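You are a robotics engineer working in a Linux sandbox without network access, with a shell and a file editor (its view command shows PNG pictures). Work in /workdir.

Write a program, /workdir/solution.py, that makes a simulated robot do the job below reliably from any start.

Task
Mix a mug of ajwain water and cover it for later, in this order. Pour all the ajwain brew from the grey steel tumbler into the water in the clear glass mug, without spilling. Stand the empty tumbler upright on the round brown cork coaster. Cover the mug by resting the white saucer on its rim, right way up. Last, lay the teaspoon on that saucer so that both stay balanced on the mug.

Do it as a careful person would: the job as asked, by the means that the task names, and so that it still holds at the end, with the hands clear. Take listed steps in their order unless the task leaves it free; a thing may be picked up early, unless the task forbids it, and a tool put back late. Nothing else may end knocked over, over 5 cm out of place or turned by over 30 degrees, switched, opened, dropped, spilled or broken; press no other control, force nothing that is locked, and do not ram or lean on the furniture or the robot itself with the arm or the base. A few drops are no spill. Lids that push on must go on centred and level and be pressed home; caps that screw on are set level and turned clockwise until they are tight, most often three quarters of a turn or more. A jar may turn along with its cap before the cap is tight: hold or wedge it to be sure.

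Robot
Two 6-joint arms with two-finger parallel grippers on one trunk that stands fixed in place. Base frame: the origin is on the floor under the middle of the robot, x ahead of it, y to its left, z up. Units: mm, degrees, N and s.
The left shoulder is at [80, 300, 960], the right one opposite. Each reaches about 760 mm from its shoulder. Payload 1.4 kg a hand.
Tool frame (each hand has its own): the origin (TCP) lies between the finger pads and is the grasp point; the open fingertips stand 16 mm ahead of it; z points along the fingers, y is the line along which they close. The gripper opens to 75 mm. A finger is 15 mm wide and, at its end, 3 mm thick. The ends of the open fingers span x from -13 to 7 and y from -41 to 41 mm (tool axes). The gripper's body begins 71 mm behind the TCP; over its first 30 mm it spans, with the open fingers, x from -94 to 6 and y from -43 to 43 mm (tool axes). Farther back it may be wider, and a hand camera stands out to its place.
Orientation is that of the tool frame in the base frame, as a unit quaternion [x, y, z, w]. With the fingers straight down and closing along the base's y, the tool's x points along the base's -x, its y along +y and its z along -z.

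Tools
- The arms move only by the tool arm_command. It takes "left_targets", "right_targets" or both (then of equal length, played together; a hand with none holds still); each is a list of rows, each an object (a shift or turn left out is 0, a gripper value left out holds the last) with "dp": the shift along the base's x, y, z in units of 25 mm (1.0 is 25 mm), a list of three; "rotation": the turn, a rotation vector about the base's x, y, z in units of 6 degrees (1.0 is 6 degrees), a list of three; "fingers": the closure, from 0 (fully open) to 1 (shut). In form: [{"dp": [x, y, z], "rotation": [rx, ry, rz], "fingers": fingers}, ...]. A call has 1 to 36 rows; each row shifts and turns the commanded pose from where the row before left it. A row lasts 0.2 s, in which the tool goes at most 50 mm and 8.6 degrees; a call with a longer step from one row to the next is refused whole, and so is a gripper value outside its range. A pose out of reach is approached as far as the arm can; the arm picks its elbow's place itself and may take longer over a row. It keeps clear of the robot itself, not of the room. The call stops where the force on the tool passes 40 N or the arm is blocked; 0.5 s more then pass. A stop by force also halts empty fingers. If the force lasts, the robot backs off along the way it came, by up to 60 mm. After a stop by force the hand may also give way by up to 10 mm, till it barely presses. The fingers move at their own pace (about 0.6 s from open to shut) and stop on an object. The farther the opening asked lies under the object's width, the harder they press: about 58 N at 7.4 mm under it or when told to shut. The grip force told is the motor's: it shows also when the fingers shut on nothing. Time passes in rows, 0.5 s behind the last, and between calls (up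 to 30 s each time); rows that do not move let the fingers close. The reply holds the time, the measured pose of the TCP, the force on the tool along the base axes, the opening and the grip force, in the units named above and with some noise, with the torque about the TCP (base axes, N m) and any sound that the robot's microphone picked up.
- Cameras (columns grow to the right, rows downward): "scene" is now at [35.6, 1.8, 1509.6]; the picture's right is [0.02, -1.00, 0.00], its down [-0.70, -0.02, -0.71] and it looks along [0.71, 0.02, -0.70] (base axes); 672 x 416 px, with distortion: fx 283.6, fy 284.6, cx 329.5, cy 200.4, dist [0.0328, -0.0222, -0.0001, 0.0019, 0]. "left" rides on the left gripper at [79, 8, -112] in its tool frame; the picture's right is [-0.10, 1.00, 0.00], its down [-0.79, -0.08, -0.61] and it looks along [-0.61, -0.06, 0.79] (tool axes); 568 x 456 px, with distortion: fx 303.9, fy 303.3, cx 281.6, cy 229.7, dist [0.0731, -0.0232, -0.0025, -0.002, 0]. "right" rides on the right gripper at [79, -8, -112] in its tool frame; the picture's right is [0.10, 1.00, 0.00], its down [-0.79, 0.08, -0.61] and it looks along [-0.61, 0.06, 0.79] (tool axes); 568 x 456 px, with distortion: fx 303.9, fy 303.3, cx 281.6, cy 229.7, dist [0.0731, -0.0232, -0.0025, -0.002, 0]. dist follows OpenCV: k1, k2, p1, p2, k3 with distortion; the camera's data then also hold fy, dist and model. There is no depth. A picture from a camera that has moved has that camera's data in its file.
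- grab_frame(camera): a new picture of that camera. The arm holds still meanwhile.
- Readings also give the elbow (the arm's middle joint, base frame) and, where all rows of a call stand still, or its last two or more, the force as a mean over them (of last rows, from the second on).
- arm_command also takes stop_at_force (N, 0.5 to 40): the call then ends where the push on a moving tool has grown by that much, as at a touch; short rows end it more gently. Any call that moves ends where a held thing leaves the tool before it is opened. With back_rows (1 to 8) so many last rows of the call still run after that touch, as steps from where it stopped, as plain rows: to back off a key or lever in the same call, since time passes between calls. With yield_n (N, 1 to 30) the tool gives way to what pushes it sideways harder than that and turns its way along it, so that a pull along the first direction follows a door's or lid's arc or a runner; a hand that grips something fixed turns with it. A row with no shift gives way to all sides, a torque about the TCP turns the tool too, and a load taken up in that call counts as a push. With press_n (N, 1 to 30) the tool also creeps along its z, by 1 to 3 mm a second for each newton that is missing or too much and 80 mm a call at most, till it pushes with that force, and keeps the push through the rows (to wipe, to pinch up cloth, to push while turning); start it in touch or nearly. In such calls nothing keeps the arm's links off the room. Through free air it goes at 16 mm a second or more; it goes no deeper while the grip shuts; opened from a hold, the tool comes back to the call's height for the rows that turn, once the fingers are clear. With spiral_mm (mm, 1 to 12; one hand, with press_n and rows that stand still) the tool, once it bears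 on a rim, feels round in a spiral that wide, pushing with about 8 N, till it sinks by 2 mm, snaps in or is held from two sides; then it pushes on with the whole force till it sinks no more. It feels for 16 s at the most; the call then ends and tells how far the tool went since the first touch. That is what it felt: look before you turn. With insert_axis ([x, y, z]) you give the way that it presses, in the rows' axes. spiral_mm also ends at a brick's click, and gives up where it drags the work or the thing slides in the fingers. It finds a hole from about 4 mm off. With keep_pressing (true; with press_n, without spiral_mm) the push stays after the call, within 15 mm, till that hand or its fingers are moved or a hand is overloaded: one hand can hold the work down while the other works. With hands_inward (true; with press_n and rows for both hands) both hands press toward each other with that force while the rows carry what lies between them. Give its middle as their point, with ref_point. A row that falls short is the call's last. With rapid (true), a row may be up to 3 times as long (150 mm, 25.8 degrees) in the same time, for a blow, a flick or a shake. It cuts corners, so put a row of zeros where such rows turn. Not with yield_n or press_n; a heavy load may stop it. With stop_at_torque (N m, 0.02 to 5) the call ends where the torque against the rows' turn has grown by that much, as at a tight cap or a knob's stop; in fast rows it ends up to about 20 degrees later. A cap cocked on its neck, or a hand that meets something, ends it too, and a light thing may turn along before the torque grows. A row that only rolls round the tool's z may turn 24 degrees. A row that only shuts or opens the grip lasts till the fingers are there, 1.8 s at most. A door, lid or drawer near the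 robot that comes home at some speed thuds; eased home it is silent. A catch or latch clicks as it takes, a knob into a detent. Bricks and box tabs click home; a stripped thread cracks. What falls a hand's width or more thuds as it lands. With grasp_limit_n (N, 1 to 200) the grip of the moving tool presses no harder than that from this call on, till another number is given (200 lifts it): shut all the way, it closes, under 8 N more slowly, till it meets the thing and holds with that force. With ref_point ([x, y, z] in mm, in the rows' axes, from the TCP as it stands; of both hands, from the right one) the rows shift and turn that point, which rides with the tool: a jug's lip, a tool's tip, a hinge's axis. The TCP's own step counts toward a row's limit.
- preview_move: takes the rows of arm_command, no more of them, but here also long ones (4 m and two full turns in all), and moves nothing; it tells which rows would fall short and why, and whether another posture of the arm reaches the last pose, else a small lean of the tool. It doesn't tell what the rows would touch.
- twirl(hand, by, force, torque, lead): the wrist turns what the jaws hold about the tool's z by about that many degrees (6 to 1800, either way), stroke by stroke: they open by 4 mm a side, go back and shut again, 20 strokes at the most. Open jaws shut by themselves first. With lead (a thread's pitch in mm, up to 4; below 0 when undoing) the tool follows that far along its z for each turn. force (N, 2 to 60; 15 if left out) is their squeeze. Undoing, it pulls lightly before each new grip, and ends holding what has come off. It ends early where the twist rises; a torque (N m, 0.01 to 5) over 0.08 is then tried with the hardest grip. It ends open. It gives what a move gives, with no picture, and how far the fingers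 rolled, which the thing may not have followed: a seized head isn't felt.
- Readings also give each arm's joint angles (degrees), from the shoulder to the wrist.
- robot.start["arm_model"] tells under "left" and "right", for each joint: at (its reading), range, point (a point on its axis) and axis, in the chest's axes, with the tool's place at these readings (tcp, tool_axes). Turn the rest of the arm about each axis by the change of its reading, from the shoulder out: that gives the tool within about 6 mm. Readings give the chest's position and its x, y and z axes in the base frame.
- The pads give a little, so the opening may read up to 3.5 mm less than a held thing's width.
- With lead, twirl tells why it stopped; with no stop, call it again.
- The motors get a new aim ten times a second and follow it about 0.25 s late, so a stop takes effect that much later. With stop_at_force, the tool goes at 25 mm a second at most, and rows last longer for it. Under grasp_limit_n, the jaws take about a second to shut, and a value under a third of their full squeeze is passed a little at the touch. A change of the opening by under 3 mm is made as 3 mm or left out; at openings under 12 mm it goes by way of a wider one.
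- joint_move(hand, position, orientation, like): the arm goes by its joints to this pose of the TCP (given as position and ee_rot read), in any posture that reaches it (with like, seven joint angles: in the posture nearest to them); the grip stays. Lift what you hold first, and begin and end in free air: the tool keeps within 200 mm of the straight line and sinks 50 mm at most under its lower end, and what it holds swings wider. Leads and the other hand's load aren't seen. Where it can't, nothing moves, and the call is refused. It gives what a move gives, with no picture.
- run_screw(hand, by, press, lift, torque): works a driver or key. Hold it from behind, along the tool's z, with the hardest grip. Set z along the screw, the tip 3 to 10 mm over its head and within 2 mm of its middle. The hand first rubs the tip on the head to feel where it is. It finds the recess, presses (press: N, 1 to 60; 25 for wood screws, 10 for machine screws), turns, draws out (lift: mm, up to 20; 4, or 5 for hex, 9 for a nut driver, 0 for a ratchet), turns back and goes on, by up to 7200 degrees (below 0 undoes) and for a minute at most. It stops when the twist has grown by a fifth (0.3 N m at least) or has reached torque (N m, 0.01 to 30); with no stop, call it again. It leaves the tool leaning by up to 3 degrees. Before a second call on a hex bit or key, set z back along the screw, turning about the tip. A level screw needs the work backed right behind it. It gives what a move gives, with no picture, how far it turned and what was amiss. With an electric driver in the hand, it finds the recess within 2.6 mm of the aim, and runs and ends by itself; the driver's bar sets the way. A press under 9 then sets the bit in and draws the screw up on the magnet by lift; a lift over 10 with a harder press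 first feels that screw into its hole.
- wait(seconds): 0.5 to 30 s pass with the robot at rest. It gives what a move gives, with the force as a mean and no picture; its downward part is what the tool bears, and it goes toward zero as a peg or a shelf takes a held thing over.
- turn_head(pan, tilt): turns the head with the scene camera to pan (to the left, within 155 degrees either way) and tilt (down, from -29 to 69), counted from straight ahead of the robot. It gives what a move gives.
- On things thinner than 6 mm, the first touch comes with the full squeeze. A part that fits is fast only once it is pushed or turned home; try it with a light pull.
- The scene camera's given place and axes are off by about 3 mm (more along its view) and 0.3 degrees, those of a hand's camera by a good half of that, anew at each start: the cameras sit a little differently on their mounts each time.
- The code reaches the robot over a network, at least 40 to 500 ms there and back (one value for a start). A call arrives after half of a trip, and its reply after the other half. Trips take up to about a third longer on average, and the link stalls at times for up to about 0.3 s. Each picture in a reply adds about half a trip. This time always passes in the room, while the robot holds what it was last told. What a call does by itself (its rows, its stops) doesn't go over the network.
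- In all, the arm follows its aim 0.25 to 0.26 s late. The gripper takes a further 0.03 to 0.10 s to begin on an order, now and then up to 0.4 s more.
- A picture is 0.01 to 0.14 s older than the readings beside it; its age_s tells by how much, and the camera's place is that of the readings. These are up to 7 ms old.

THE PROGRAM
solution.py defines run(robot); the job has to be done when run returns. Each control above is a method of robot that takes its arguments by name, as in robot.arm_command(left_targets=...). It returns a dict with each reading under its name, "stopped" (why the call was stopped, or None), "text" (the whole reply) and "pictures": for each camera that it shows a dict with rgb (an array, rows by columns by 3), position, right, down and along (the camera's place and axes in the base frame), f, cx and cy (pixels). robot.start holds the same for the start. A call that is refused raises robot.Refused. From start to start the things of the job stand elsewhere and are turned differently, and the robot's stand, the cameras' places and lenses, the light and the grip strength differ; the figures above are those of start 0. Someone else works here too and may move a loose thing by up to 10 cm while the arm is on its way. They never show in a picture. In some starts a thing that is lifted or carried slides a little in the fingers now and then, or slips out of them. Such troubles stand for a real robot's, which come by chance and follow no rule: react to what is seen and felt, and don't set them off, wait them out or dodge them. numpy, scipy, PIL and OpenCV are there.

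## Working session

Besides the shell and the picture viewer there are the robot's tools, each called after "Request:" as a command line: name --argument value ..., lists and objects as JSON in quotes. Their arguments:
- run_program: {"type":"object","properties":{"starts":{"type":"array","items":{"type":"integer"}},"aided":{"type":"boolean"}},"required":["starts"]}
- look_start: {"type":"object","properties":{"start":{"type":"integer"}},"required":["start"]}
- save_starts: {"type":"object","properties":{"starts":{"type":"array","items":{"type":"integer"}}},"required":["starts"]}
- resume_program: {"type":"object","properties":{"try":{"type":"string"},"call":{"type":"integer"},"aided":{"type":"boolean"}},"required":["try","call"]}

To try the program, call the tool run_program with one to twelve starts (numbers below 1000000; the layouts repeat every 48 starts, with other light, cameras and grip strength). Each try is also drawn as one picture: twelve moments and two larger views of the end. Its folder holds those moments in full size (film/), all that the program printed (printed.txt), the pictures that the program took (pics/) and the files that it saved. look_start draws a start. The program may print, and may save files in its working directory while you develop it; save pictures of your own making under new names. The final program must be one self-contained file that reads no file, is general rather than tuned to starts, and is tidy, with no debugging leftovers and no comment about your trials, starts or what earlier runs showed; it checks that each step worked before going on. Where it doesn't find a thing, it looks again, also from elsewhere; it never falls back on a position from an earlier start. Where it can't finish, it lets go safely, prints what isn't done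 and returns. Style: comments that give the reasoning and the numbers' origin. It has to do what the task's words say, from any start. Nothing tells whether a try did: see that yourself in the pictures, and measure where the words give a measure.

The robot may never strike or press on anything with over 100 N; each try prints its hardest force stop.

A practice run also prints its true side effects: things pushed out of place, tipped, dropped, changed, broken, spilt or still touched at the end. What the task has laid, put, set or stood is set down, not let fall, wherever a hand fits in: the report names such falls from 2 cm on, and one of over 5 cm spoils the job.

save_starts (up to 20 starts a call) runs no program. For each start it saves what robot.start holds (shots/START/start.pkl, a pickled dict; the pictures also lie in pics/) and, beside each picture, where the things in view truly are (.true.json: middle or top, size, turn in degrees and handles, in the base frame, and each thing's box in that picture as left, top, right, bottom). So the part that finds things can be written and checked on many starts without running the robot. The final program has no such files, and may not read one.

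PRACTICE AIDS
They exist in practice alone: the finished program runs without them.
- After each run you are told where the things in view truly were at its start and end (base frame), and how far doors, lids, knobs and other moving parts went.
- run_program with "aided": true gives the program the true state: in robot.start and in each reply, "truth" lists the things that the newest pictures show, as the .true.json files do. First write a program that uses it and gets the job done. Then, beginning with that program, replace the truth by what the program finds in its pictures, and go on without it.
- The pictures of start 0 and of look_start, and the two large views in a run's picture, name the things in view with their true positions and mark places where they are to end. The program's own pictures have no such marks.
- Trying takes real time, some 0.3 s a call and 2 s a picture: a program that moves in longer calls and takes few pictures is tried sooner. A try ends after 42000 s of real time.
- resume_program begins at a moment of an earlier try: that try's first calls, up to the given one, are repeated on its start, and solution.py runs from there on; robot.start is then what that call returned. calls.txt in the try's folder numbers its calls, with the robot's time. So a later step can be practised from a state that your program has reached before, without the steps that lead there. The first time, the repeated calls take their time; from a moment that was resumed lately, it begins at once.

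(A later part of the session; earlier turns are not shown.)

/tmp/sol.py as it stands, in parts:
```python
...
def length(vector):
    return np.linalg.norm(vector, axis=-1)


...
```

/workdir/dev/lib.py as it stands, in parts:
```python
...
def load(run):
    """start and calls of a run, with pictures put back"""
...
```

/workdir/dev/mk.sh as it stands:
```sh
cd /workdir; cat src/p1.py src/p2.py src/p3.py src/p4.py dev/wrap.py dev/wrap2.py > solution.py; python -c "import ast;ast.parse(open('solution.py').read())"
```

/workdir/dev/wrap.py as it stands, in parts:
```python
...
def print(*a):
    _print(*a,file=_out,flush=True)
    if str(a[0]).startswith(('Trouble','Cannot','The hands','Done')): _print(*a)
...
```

```bash
cd /workdir; sh dev/mk.sh; cp -r src src_v13
```

```text
(no output)
```

Request:
run_program --starts '[243,360,251,252,253,254,255,256,257,258,260,261]'

```text
start 243: the program ran to its end; ended at 336 s after 144 calls; force stops 0; side effects: none; picture: runs/046_start243/film.png
truly, at the start (base frame, mm): steel tumbler middle [408.0, 154.0, 957.0], turned -113.0 degrees; glass mug middle [680.0, 27.0, 955.0], turned 13.0 degrees; coaster middle [606.0, 144.0, 913.0], turned 85.0 degrees; saucer middle [595.0, -201.0, 920.0], turned -140.0 degrees; rim of the glass mug top [665.0, 24.0, 1000.0], turned -179.0 degrees; teaspoon middle [395.0, -204.0, 918.0], turned 5.0 degrees; kitchen scale tare button middle [628.0, 409.0, 929.0], slid to -0.0 (shut 0.0, open 2.0)
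truly, at the end (base frame, mm): steel tumbler middle [610.0, 144.0, 963.0], turned -106.0 degrees; glass mug middle [680.0, 27.0, 955.0], turned 13.0 degrees; coaster middle [606.0, 144.0, 913.0], turned 85.0 degrees; saucer middle [664.0, 26.0, 1008.0], turned -119.0 degrees; rim of the glass mug top [665.0, 24.0, 1000.0], turned -179.0 degrees; teaspoon middle [637.0, 8.0, 1018.0], turned 29.0 degrees; kitchen scale tare button middle [628.0, 409.0, 929.0], slid to -0.0 (shut 0.0, open 2.0); top drawer middle [572.0, 590.0, 779.0], slid to 0.0 (shut 0.0, open 475.0)
truly, parts that move: kitchen scale tare button slides from 0 (shut) to 2 (open) mm: -0 at the start, -0 to -0 on the way, -0 at the end; grinder dial turns from 0 (shut) to 144 (open) degrees: 0 at the start, 0 to 0 on the way, 0 at the end; kettle switch turns from 0 (shut) to 14 (open) degrees: 0 at the start, 0 to 0 on the way, 0 at the end; kettle lid turns from 0 (shut) to 82 (open) degrees: -0 at the start, -0 to -0 on the way, -0 at the end; top drawer slides from 0 (shut) to 475 (open) mm: 0 at the start, 0 to 0 on the way, 0 at the end; left counter cupboard door turns from 0 (shut) to 108 (open) degrees: 0 at the start, 0 to 0 on the way, 0 at the end; right counter cupboard door turns from 0 (shut) to 108 (open) degrees: 0 at the start, 0 to 0 on the way, 0 at the end
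Done.

start 360: the program ran to its end; ended at 560 s after 200 calls; force stops 0; side effects: none; picture: runs/046_start360/film.png
truly, at the start (base frame, mm): steel tumbler middle [642.0, 321.0, 957.0], turned 57.0 degrees; glass mug middle [743.0, -9.0, 955.0], turned 9.0 degrees; coaster middle [816.0, 230.0, 913.0], turned 78.0 degrees; saucer middle [641.0, -170.0, 920.0], turned -76.0 degrees; rim of the glass mug top [728.0, -11.0, 1000.0], turned 177.0 degrees; teaspoon middle [545.0, 53.0, 918.0], turned 76.0 degrees; left counter cupboard door middle [524.0, 239.0, 511.0], turned to 0.0 degrees (shut 0.0, open 108.0); right counter cupboard door middle [524.0, -159.0, 511.0], turned to 0.0 degrees (shut 0.0, open 108.0); narrow unit drawer middle [724.0, -560.0, 781.0], slid to 0.0 (shut 0.0, open 475.0)
truly, at the end (base frame, mm): steel tumbler middle [801.0, 237.0, 963.0], turned 32.0 degrees; glass mug middle [743.0, -9.0, 955.0], turned 9.0 degrees; coaster middle [816.0, 230.0, 913.0], turned 78.0 degrees; saucer middle [727.0, -11.0, 1008.0], turned -67.0 degrees; rim of the glass mug top [728.0, -11.0, 1000.0], turned 177.0 degrees; teaspoon middle [710.0, -18.0, 1020.0], turned 24.0 degrees
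truly, parts that move: left counter cupboard door turns from 0 (shut) to 108 (open) degrees: 0 at the start, 0 to 0 on the way, 0 at the end; right counter cupboard door turns from 0 (shut) to 108 (open) degrees: 0 at the start, 0 to 0 on the way, 0 at the end; narrow unit drawer slides from 0 (shut) to 475 (open) mm: 0 at the start, 0 to 0 on the way, 0 at the end; grinder dial turns from 0 (shut) to 144 (open) degrees: 0 at the start, 0 to 0 on the way, 0 at the end; kettle switch turns from 0 (shut) to 14 (open) degrees: 0 at the start, 0 to 0 on the way, 0 at the end; kitchen scale tare button slides from 0 (shut) to 2 (open) mm: -0 at the start, -0 to -0 on the way, -0 at the end; kettle lid turns from 0 (shut) to 82 (open) degrees: -0 at the start, -0 to -0 on the way, -0 at the end; top drawer slides from 0 (shut) to 475 (open) mm: 0 at the start, 0 to 0 on the way, 0 at the end
Done.

start 251: the program ran to its end; ended at 6662 s after 2064 calls; force stops 0; side effects: steel tumbler tipped; spilled 50 ml or g; something was spilt; picture: runs/046_start251/film.png
truly, at the start (base frame, mm): steel tumbler middle [628.0, 278.0, 957.0], turned -34.0 degrees; glass mug middle [612.0, 4.0, 955.0], turned 7.0 degrees; coaster middle [732.0, 142.0, 913.0], turned -121.0 degrees; saucer middle [590.0, -201.0, 920.0], turned 105.0 degrees; rim of the glass mug top [597.0, 2.0, 1000.0], turned 175.0 degrees; teaspoon middle [479.0, 53.0, 918.0], turned -49.0 degrees; right counter cupboard door middle [424.0, -259.0, 511.0], turned to 0.0 degrees (shut 0.0, open 108.0); kitchen scale tare button middle [678.0, 459.0, 929.0], slid to -0.0 (shut 0.0, open 2.0); left counter cupboard door middle [424.0, 139.0, 511.0], turned to 0.0 degrees (shut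 0.0, open 108.0)
truly, at the end (base frame, mm): steel tumbler middle [557.0, -54.0, 943.0], turned -149.0 degrees; glass mug middle [612.0, 4.0, 955.0], turned 7.0 degrees; coaster middle [732.0, 142.0, 913.0], turned -121.0 degrees; saucer middle [590.0, -201.0, 920.0], turned 105.0 degrees; rim of the glass mug top [597.0, 2.0, 1000.0], turned 175.0 degrees; teaspoon middle [479.0, 53.0, 918.0], turned -49.0 degrees
truly, parts that move: right counter cupboard door turns from 0 (shut) to 108 (open) degrees: 0 at the start, 0 to 0 on the way, 0 at the end; kitchen scale tare button slides from 0 (shut) to 2 (open) mm: -0 at the start, -0 to -0 on the way, -0 at the end; left counter cupboard door turns from 0 (shut) to 108 (open) degrees: 0 at the start, 0 to 0 on the way, 0 at the end; grinder dial turns from 0 (shut) to 144 (open) degrees: 0 at the start, 0 to 0 on the way, 0 at the end; kettle switch turns from 0 (shut) to 14 (open) degrees: 0 at the start, 0 to 0 on the way, 0 at the end; kettle lid turns from 0 (shut) to 82 (open) degrees: -0 at the start, -0 to -0 on the way, -0 at the end; top drawer slides from 0 (shut) to 475 (open) mm: 0 at the start, 0 to 0 on the way, 0 at the end; narrow unit drawer slides from 0 (shut) to 475 (open) mm: 0 at the start, 0 to 0 on the way, 0 at the end
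Trouble: the tumbler slipped out of the fingers.
Trouble: could not get hold of the tumbler.
Trouble: could not get hold of the tumbler.
Trouble: could not get hold of the tumbler.
Trouble: could not get hold of the tumbler.
Trouble: could not get hold of the tumbler.
Trouble: could not get hold of the tumbler.
Cannot go on: 7 attempts have failed. Not done, or not checked at the end: pour the brew into the mug; stand the tumbler on the coaster; cover the mug with the saucer; lay the teaspoon on the saucer.

start 252: the program ran to its end; ended at 382 s after 142 calls; force stops 0; side effects: none; picture: runs/046_start252/film.png
truly, at the start (base frame, mm): steel tumbler middle [571.0, 237.0, 957.0], turned 32.0 degrees; glass mug middle [582.0, -33.0, 955.0], turned -89.0 degrees; coaster middle [634.0, 99.0, 913.0], turned -165.0 degrees; saucer middle [652.0, -299.0, 920.0], turned 77.0 degrees; rim of the glass mug top [582.0, -18.0, 1000.0], turned 79.0 degrees; teaspoon middle [388.0, -44.0, 918.0], turned -95.0 degrees; kitchen scale tare button middle [628.0, 409.0, 929.0], slid to -0.0 (shut 0.0, open 2.0)
truly, at the end (base frame, mm): steel tumbler middle [637.0, 98.0, 963.0], turned -17.0 degrees; glass mug middle [582.0, -33.0, 955.0], turned -90.0 degrees; coaster middle [634.0, 99.0, 913.0], turned -165.0 degrees; saucer middle [586.0, -17.0, 1008.0], turned 108.0 degrees; rim of the glass mug top [582.0, -18.0, 1000.0], turned 78.0 degrees; teaspoon middle [588.0, -16.0, 1022.0], turned -152.0 degrees; kitchen scale tare button middle [628.0, 409.0, 929.0], slid to -0.0 (shut 0.0, open 2.0)
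truly, parts that move: kitchen scale tare button slides from 0 (shut) to 2 (open) mm: -0 at the start, -0 to -0 on the way, -0 at the end; grinder dial turns from 0 (shut) to 144 (open) degrees: 0 at the start, 0 to 0 on the way, 0 at the end; kettle switch turns from 0 (shut) to 14 (open) degrees: 0 at the start, 0 to 0 on the way, 0 at the end; top drawer slides from 0 (shut) to 475 (open) mm: 0 at the start, 0 to 0 on the way, 0 at the end; kettle lid turns from 0 (shut) to 82 (open) degrees: -0 at the start, -0 to -0 on the way, -0 at the end; narrow unit drawer slides from 0 (shut) to 475 (open) mm: 0 at the start, 0 to 0 on the way, 0 at the end; left counter cupboard door turns from 0 (shut) to 108 (open) degrees: 0 at the start, 0 to 0 on the way, 0 at the end
Done.

start 253: the program ran to its end; ended at 446 s after 177 calls; force stops 0; side effects: none; picture: runs/046_start253/film.png
truly, at the start (base frame, mm): steel tumbler middle [508.0, 99.0, 957.0], turned -74.0 degrees; glass mug middle [691.0, -51.0, 955.0], turned 124.0 degrees; coaster middle [659.0, 129.0, 913.0], turned 40.0 degrees; saucer middle [621.0, -229.0, 920.0], turned 155.0 degrees; rim of the glass mug top [699.0, -63.0, 1000.0], turned -68.0 degrees; teaspoon middle [415.0, -85.0, 918.0], turned 129.0 degrees; kitchen scale tare button middle [628.0, 409.0, 929.0], slid to -0.0 (shut 0.0, open 2.0)
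truly, at the end (base frame, mm): steel tumbler middle [653.0, 124.0, 963.0], turned -78.0 degrees; glass mug middle [691.0, -51.0, 955.0], turned 124.0 degrees; coaster middle [659.0, 129.0, 913.0], turned 40.0 degrees; saucer middle [696.0, -61.0, 1008.0], turned 168.0 degrees; rim of the glass mug top [699.0, -63.0, 1000.0], turned -68.0 degrees; teaspoon middle [697.0, -59.0, 1023.0], turned -161.0 degrees; kitchen scale tare button middle [628.0, 409.0, 929.0], slid to -0.0 (shut 0.0, open 2.0)
truly, parts that move: kitchen scale tare button slides from 0 (shut) to 2 (open) mm: -0 at the start, -0 to -0 on the way, -0 at the end; grinder dial turns from 0 (shut) to 144 (open) degrees: 0 at the start, 0 to 0 on the way, 0 at the end; kettle switch turns from 0 (shut) to 14 (open) degrees: 0 at the start, 0 to 0 on the way, 0 at the end; top drawer slides from 0 (shut) to 475 (open) mm: 0 at the start, 0 to 0 on the way, 0 at the end; kettle lid turns from 0 (shut) to 82 (open) degrees: -0 at the start, -0 to -0 on the way, -0 at the end; narrow unit drawer slides from 0 (shut) to 475 (open) mm: 0 at the start, 0 to 0 on the way, 0 at the end
Done.

start 254: the program ran to its end; ended at 529 s after 167 calls; force stops 0; side effects: none; picture: runs/046_start254/film.png
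truly, at the start (base frame, mm): steel tumbler middle [495.0, 154.0, 957.0], turned 86.0 degrees; glass mug middle [686.0, -100.0, 955.0], turned 80.0 degrees; coaster middle [749.0, 44.0, 913.0], turned -95.0 degrees; saucer middle [633.0, -284.0, 920.0], turned -90.0 degrees; rim of the glass mug top [683.0, -115.0, 1000.0], turned -112.0 degrees; teaspoon middle [487.0, -316.0, 918.0], turned -128.0 degrees; kitchen scale tare button middle [678.0, 359.0, 929.0], slid to -0.0 (shut 0.0, open 2.0); right counter cupboard door middle [424.0, -359.0, 511.0], turned to 0.0 degrees (shut 0.0, open 108.0); top drawer middle [622.0, 540.0, 779.0], slid to 0.0 (shut 0.0, open 475.0)
truly, at the end (base frame, mm): steel tumbler middle [745.0, 47.0, 963.0], turned 111.0 degrees; glass mug middle [686.0, -100.0, 955.0], turned 80.0 degrees; coaster middle [749.0, 44.0, 913.0], turned -95.0 degrees; saucer middle [683.0, -115.0, 1008.0], turned -115.0 degrees; rim of the glass mug top [683.0, -115.0, 1000.0], turned -112.0 degrees; teaspoon middle [685.0, -114.0, 1022.0], turned -164.0 degrees
truly, parts that move: kitchen scale tare button slides from 0 (shut) to 2 (open) mm: -0 at the start, -0 to -0 on the way, -0 at the end; right counter cupboard door turns from 0 (shut) to 108 (open) degrees: 0 at the start, 0 to 0 on the way, 0 at the end; top drawer slides from 0 (shut) to 475 (open) mm: 0 at the start, 0 to 0 on the way, 0 at the end; grinder dial turns from 0 (shut) to 144 (open) degrees: 0 at the start, 0 to 0 on the way, 0 at the end; kettle switch turns from 0 (shut) to 14 (open) degrees: 0 at the start, 0 to 0 on the way, 0 at the end; kettle lid turns from 0 (shut) to 82 (open) degrees: -0 at the start, -0 to -0 on the way, -0 at the end; left counter cupboard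 door turns from 0 (shut) to 108 (open) degrees: 0 at the start, 0 to 0 on the way, 0 at the end; second drawer slides from 0 (shut) to 475 (open) mm: 0 at the start, 0 to 0 on the way, 0 at the end
Done.

start 255: the program ran to its end; ended at 558 s after 227 calls; force stops 0; side effects: none; picture: runs/046_start255/film.png
truly, at the start (base frame, mm): steel tumbler middle [555.0, 153.0, 957.0], turned 107.0 degrees; glass mug middle [565.0, -17.0, 955.0], turned -19.0 degrees; coaster middle [676.0, 179.0, 913.0], turned 175.0 degrees; saucer middle [659.0, -164.0, 920.0], turned -85.0 degrees; rim of the glass mug top [551.0, -12.0, 1000.0], turned 149.0 degrees; teaspoon middle [441.0, -169.0, 918.0], turned 169.0 degrees; right counter cupboard door middle [424.0, -259.0, 511.0], turned to 0.0 degrees (shut 0.0, open 108.0); kitchen scale tare button middle [678.0, 459.0, 929.0], slid to -0.0 (shut 0.0, open 2.0); left counter cupboard door middle [424.0, 139.0, 511.0], turned to 0.0 degrees (shut 0.0, open 108.0)
truly, at the end (base frame, mm): steel tumbler middle [656.0, 180.0, 963.0], turned 117.0 degrees; glass mug middle [565.0, -17.0, 955.0], turned -19.0 degrees; coaster middle [676.0, 179.0, 913.0], turned 175.0 degrees; saucer middle [552.0, -13.0, 1008.0], turned -75.0 degrees; rim of the glass mug top [551.0, -12.0, 1000.0], turned 149.0 degrees; teaspoon middle [545.0, -8.0, 1023.0], turned -152.0 degrees
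truly, parts that move: right counter cupboard door turns from 0 (shut) to 108 (open) degrees: 0 at the start, 0 to 0 on the way, 0 at the end; kitchen scale tare button slides from 0 (shut) to 2 (open) mm: -0 at the start, -0 to -0 on the way, -0 at the end; left counter cupboard door turns from 0 (shut) to 108 (open) degrees: 0 at the start, 0 to 0 on the way, 0 at the end; grinder dial turns from 0 (shut) to 144 (open) degrees: 0 at the start, 0 to 0 on the way, 0 at the end; kettle switch turns from 0 (shut) to 14 (open) degrees: 0 at the start, 0 to 0 on the way, 0 at the end; kettle lid turns from 0 (shut) to 82 (open) degrees: -0 at the start, -0 to -0 on the way, -0 at the end; top drawer slides from 0 (shut) to 475 (open) mm: 0 at the start, 0 to 0 on the way, 0 at the end
Trouble: the mug has been moved.
Done.

start 256: the program ran to its end; ended at 403 s after 158 calls; force stops 0; side effects: none; picture: runs/046_start256/film.png
truly, at the start (base frame, mm): steel tumbler middle [539.0, 118.0, 957.0], turned 167.0 degrees; glass mug middle [526.0, -127.0, 955.0], turned -99.0 degrees; coaster middle [682.0, 97.0, 913.0], turned -140.0 degrees; saucer middle [609.0, -292.0, 920.0], turned 79.0 degrees; rim of the glass mug top [528.0, -112.0, 1000.0], turned 69.0 degrees; teaspoon middle [393.0, -98.0, 918.0], turned 83.0 degrees; kitchen scale tare button middle [628.0, 309.0, 929.0], slid to -0.0 (shut 0.0, open 2.0); top drawer middle [572.0, 490.0, 779.0], slid to 0.0 (shut 0.0, open 475.0); kitchen scale middle [710.0, 370.0, 919.0], turned -86.0 degrees
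truly, at the end (base frame, mm): steel tumbler middle [684.0, 99.0, 963.0], turned 171.0 degrees; glass mug middle [526.0, -127.0, 955.0], turned -99.0 degrees; coaster middle [682.0, 97.0, 913.0], turned -140.0 degrees; saucer middle [530.0, -112.0, 1008.0], turned 98.0 degrees; rim of the glass mug top [528.0, -112.0, 1000.0], turned 69.0 degrees; teaspoon middle [527.0, -119.0, 1022.0], turned 39.0 degrees; top drawer middle [572.0, 490.0, 779.0], slid to 0.0 (shut 0.0, open 475.0)
truly, parts that move: kitchen scale tare button slides from 0 (shut) to 2 (open) mm: -0 at the start, -0 to -0 on the way, -0 at the end; top drawer slides from 0 (shut) to 475 (open) mm: 0 at the start, 0 to 0 on the way, 0 at the end; grinder dial turns from 0 (shut) to 144 (open) degrees: 0 at the start, 0 to 0 on the way, 0 at the end; kettle switch turns from 0 (shut) to 14 (open) degrees: 0 at the start, 0 to 0 on the way, 0 at the end; kettle lid turns from 0 (shut) to 82 (open) degrees: -0 at the start, -0 to -0 on the way, -0 at the end; timer dial turns from 0 (shut) to 355 (open) degrees: 0 at the start, 0 to 0 on the way, 0 at the end; second drawer slides from 0 (shut) to 475 (open) mm: 0 at the start, 0 to 0 on the way, 0 at the end; left counter cupboard door turns from 0 (shut) to 108 (open) degrees: 0 at the start, 0 to 0 on the way, 0 at the end
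Trouble: the teaspoon slipped out of the fingers.
Done.

start 257: the program ran to its end; ended at 388 s after 151 calls; force stops 0; side effects: none; picture: runs/046_start257/film.png
truly, at the start (base frame, mm): steel tumbler middle [408.0, 132.0, 957.0], turned -158.0 degrees; glass mug middle [506.0, -51.0, 955.0], turned -83.0 degrees; coaster middle [616.0, 118.0, 913.0], turned 67.0 degrees; saucer middle [674.0, -176.0, 920.0], turned -136.0 degrees; rim of the glass mug top [504.0, -36.0, 1000.0], turned 85.0 degrees; teaspoon middle [398.0, -105.0, 918.0], turned -98.0 degrees; kitchen scale tare button middle [628.0, 409.0, 929.0], slid to -0.0 (shut 0.0, open 2.0)
truly, at the end (base frame, mm): steel tumbler middle [618.0, 117.0, 963.0], turned -152.0 degrees; glass mug middle [506.0, -51.0, 955.0], turned -83.0 degrees; coaster middle [616.0, 118.0, 913.0], turned 67.0 degrees; saucer middle [503.0, -37.0, 1008.0], turned -128.0 degrees; rim of the glass mug top [504.0, -36.0, 1000.0], turned 85.0 degrees; teaspoon middle [497.0, -40.0, 1023.0], turned -149.0 degrees; kitchen scale tare button middle [628.0, 409.0, 929.0], slid to -0.0 (shut 0.0, open 2.0)
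truly, parts that move: kitchen scale tare button slides from 0 (shut) to 2 (open) mm: -0 at the start, -0 to -0 on the way, -0 at the end; grinder dial turns from 0 (shut) to 144 (open) degrees: 0 at the start, 0 to 0 on the way, 0 at the end; top drawer slides from 0 (shut) to 475 (open) mm: 0 at the start, 0 to 0 on the way, 0 at the end; kettle switch turns from 0 (shut) to 14 (open) degrees: 0 at the start, 0 to 0 on the way, 0 at the end; kettle lid turns from 0 (shut) to 82 (open) degrees: -0 at the start, -0 to -0 on the way, -0 at the end; left counter cupboard door turns from 0 (shut) to 108 (open) degrees: 0 at the start, 0 to 0 on the way, 0 at the end
Done.

start 258: the program ran to its end; ended at 365 s after 141 calls; force stops 0; side effects: none; picture: runs/046_start258/film.png
truly, at the start (base frame, mm): steel tumbler middle [485.0, 174.0, 957.0], turned -50.0 degrees; glass mug middle [648.0, -30.0, 955.0], turned 168.0 degrees; coaster middle [642.0, 198.0, 913.0], turned -28.0 degrees; saucer middle [642.0, -253.0, 920.0], turned -142.0 degrees; rim of the glass mug top [663.0, -33.0, 1000.0], turned -24.0 degrees; teaspoon middle [426.0, -253.0, 918.0], turned 131.0 degrees; kitchen scale tare button middle [628.0, 409.0, 929.0], slid to -0.0 (shut 0.0, open 2.0)
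truly, at the end (base frame, mm): steel tumbler middle [648.0, 200.0, 963.0], turned -45.0 degrees; glass mug middle [649.0, -30.0, 955.0], turned 168.0 degrees; coaster middle [642.0, 198.0, 913.0], turned -28.0 degrees; saucer middle [665.0, -33.0, 1008.0], turned -101.0 degrees; rim of the glass mug top [663.0, -33.0, 1000.0], turned -24.0 degrees; teaspoon middle [663.0, -33.0, 1023.0], turned -158.0 degrees; kitchen scale tare button middle [628.0, 409.0, 929.0], slid to -0.0 (shut 0.0, open 2.0)
truly, parts that move: kitchen scale tare button slides from 0 (shut) to 2 (open) mm: -0 at the start, -0 to -0 on the way, -0 at the end; grinder dial turns from 0 (shut) to 144 (open) degrees: 0 at the start, 0 to 0 on the way, 0 at the end; kettle switch turns from 0 (shut) to 14 (open) degrees: 0 at the start, 0 to 0 on the way, 0 at the end; top drawer slides from 0 (shut) to 475 (open) mm: 0 at the start, 0 to 0 on the way, 0 at the end; kettle lid turns from 0 (shut) to 82 (open) degrees: -0 at the start, -0 to -0 on the way, -0 at the end; timer dial turns from 0 (shut) to 355 (open) degrees: 0 at the start, 0 to 0 on the way, 0 at the end; narrow unit drawer slides from 0 (shut) to 475 (open) mm: 0 at the start, 0 to 0 on the way, 0 at the end; right counter cupboard door turns from 0 (shut) to 108 (open) degrees: 0 at the start, 0 to 0 on the way, 0 at the end
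Done.

start 260: the program ran to its end; ended at 889 s after 346 calls; force stops 0; side effects: teaspoon on the floor; picture: runs/046_start260/film.png
truly, at the start (base frame, mm): steel tumbler middle [458.0, 147.0, 957.0], turned -58.0 degrees; glass mug middle [605.0, -111.0, 955.0], turned -87.0 degrees; coaster middle [628.0, 167.0, 913.0], turned 93.0 degrees; saucer middle [564.0, -374.0, 920.0], turned -82.0 degrees; rim of the glass mug top [604.0, -96.0, 1000.0], turned 81.0 degrees; teaspoon middle [470.0, -122.0, 918.0], turned -170.0 degrees; right counter cupboard door middle [424.0, -359.0, 511.0], turned to 0.0 degrees (shut 0.0, open 108.0); top drawer middle [622.0, 540.0, 779.0], slid to 0.0 (shut 0.0, open 475.0)
truly, at the end (base frame, mm): steel tumbler middle [621.0, 162.0, 963.0], turned -64.0 degrees; glass mug middle [605.0, -111.0, 955.0], turned -87.0 degrees; coaster middle [628.0, 167.0, 913.0], turned 92.0 degrees; saucer middle [604.0, -97.0, 1008.0], turned -52.0 degrees; rim of the glass mug top [604.0, -96.0, 1000.0], turned 81.0 degrees
truly, parts that move: right counter cupboard door turns from 0 (shut) to 108 (open) degrees: 0 at the start, 0 to 0 on the way, 0 at the end; top drawer slides from 0 (shut) to 475 (open) mm: 0 at the start, 0 to 0 on the way, 0 at the end; grinder dial turns from 0 (shut) to 144 (open) degrees: 0 at the start, 0 to 0 on the way, 0 at the end; kettle switch turns from 0 (shut) to 14 (open) degrees: 0 at the start, 0 to 0 on the way, 0 at the end; kitchen scale tare button slides from 0 (shut) to 2 (open) mm: -0 at the start, -0 to -0 on the way, -0 at the end; kettle lid turns from 0 (shut) to 82 (open) degrees: -0 at the start, -0 to -0 on the way, -0 at the end; narrow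 unit drawer slides from 0 (shut) to 475 (open) mm: 0 at the start, 0 to 0 on the way, 0 at the end; left counter cupboard door turns from 0 (shut) to 108 (open) degrees: 0 at the start, 0 to 0 on the way, 0 at the end
Trouble: the teaspoon slipped out of the fingers.
Trouble: cannot find the teaspoon.
Trouble: cannot find the teaspoon.
Trouble: cannot find the teaspoon.
Trouble: cannot find the teaspoon.
Trouble: cannot find the teaspoon.
Trouble: cannot find the teaspoon.
Cannot go on: 7 attempts have failed. Not done, or not checked at the end: stand the tumbler on the coaster; cover the mug with the saucer; lay the teaspoon on the saucer.

start 261: the program ran to its end; ended at 347 s after 148 calls; force stops 0; side effects: none; picture: runs/046_start261/film.png
truly, at the start (base frame, mm): steel tumbler middle [514.0, 425.0, 957.0], turned -56.0 degrees; glass mug middle [598.0, 124.0, 955.0], turned -144.0 degrees; coaster middle [691.0, 276.0, 913.0], turned 21.0 degrees; saucer middle [627.0, -94.0, 920.0], turned -96.0 degrees; rim of the glass mug top [610.0, 133.0, 1000.0], turned 24.0 degrees; teaspoon middle [467.0, 104.0, 918.0], turned -75.0 degrees; narrow unit drawer middle [574.0, -510.0, 781.0], slid to 0.0 (shut 0.0, open 475.0); kitchen scale tare button middle [628.0, 609.0, 929.0], slid to -0.0 (shut 0.0, open 2.0)
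truly, at the end (base frame, mm): steel tumbler middle [695.0, 275.0, 963.0], turned -79.0 degrees; glass mug middle [598.0, 124.0, 955.0], turned -145.0 degrees; coaster middle [691.0, 276.0, 913.0], turned 21.0 degrees; saucer middle [610.0, 132.0, 1008.0], turned -81.0 degrees; rim of the glass mug top [610.0, 133.0, 1000.0], turned 23.0 degrees; teaspoon middle [596.0, 136.0, 1021.0], turned -19.0 degrees; kitchen scale tare button middle [628.0, 609.0, 929.0], slid to -0.0 (shut 0.0, open 2.0); narrow unit drawer middle [574.0, -510.0, 781.0], slid to 0.0 (shut 0.0, open 475.0)
truly, parts that move: narrow unit drawer slides from 0 (shut) to 475 (open) mm: 0 at the start, 0 to 0 on the way, 0 at the end; kitchen scale tare button slides from 0 (shut) to 2 (open) mm: -0 at the start, -0 to -0 on the way, -0 at the end; grinder dial turns from 0 (shut) to 144 (open) degrees: 0 at the start, 0 to 0 on the way, 0 at the end; kettle switch turns from 0 (shut) to 14 (open) degrees: 0 at the start, 0 to 0 on the way, 0 at the end; kettle lid turns from 0 (shut) to 82 (open) degrees: -0 at the start, -0 to -0 on the way, -0 at the end; top drawer slides from 0 (shut) to 475 (open) mm: 0 at the start, 0 to 0 on the way, 0 at the end; induction plate heat dial turns from 210 (shut) to 0 (open) degrees: 210 at the start, 210 to 210 on the way, 210 at the end
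Done.
```

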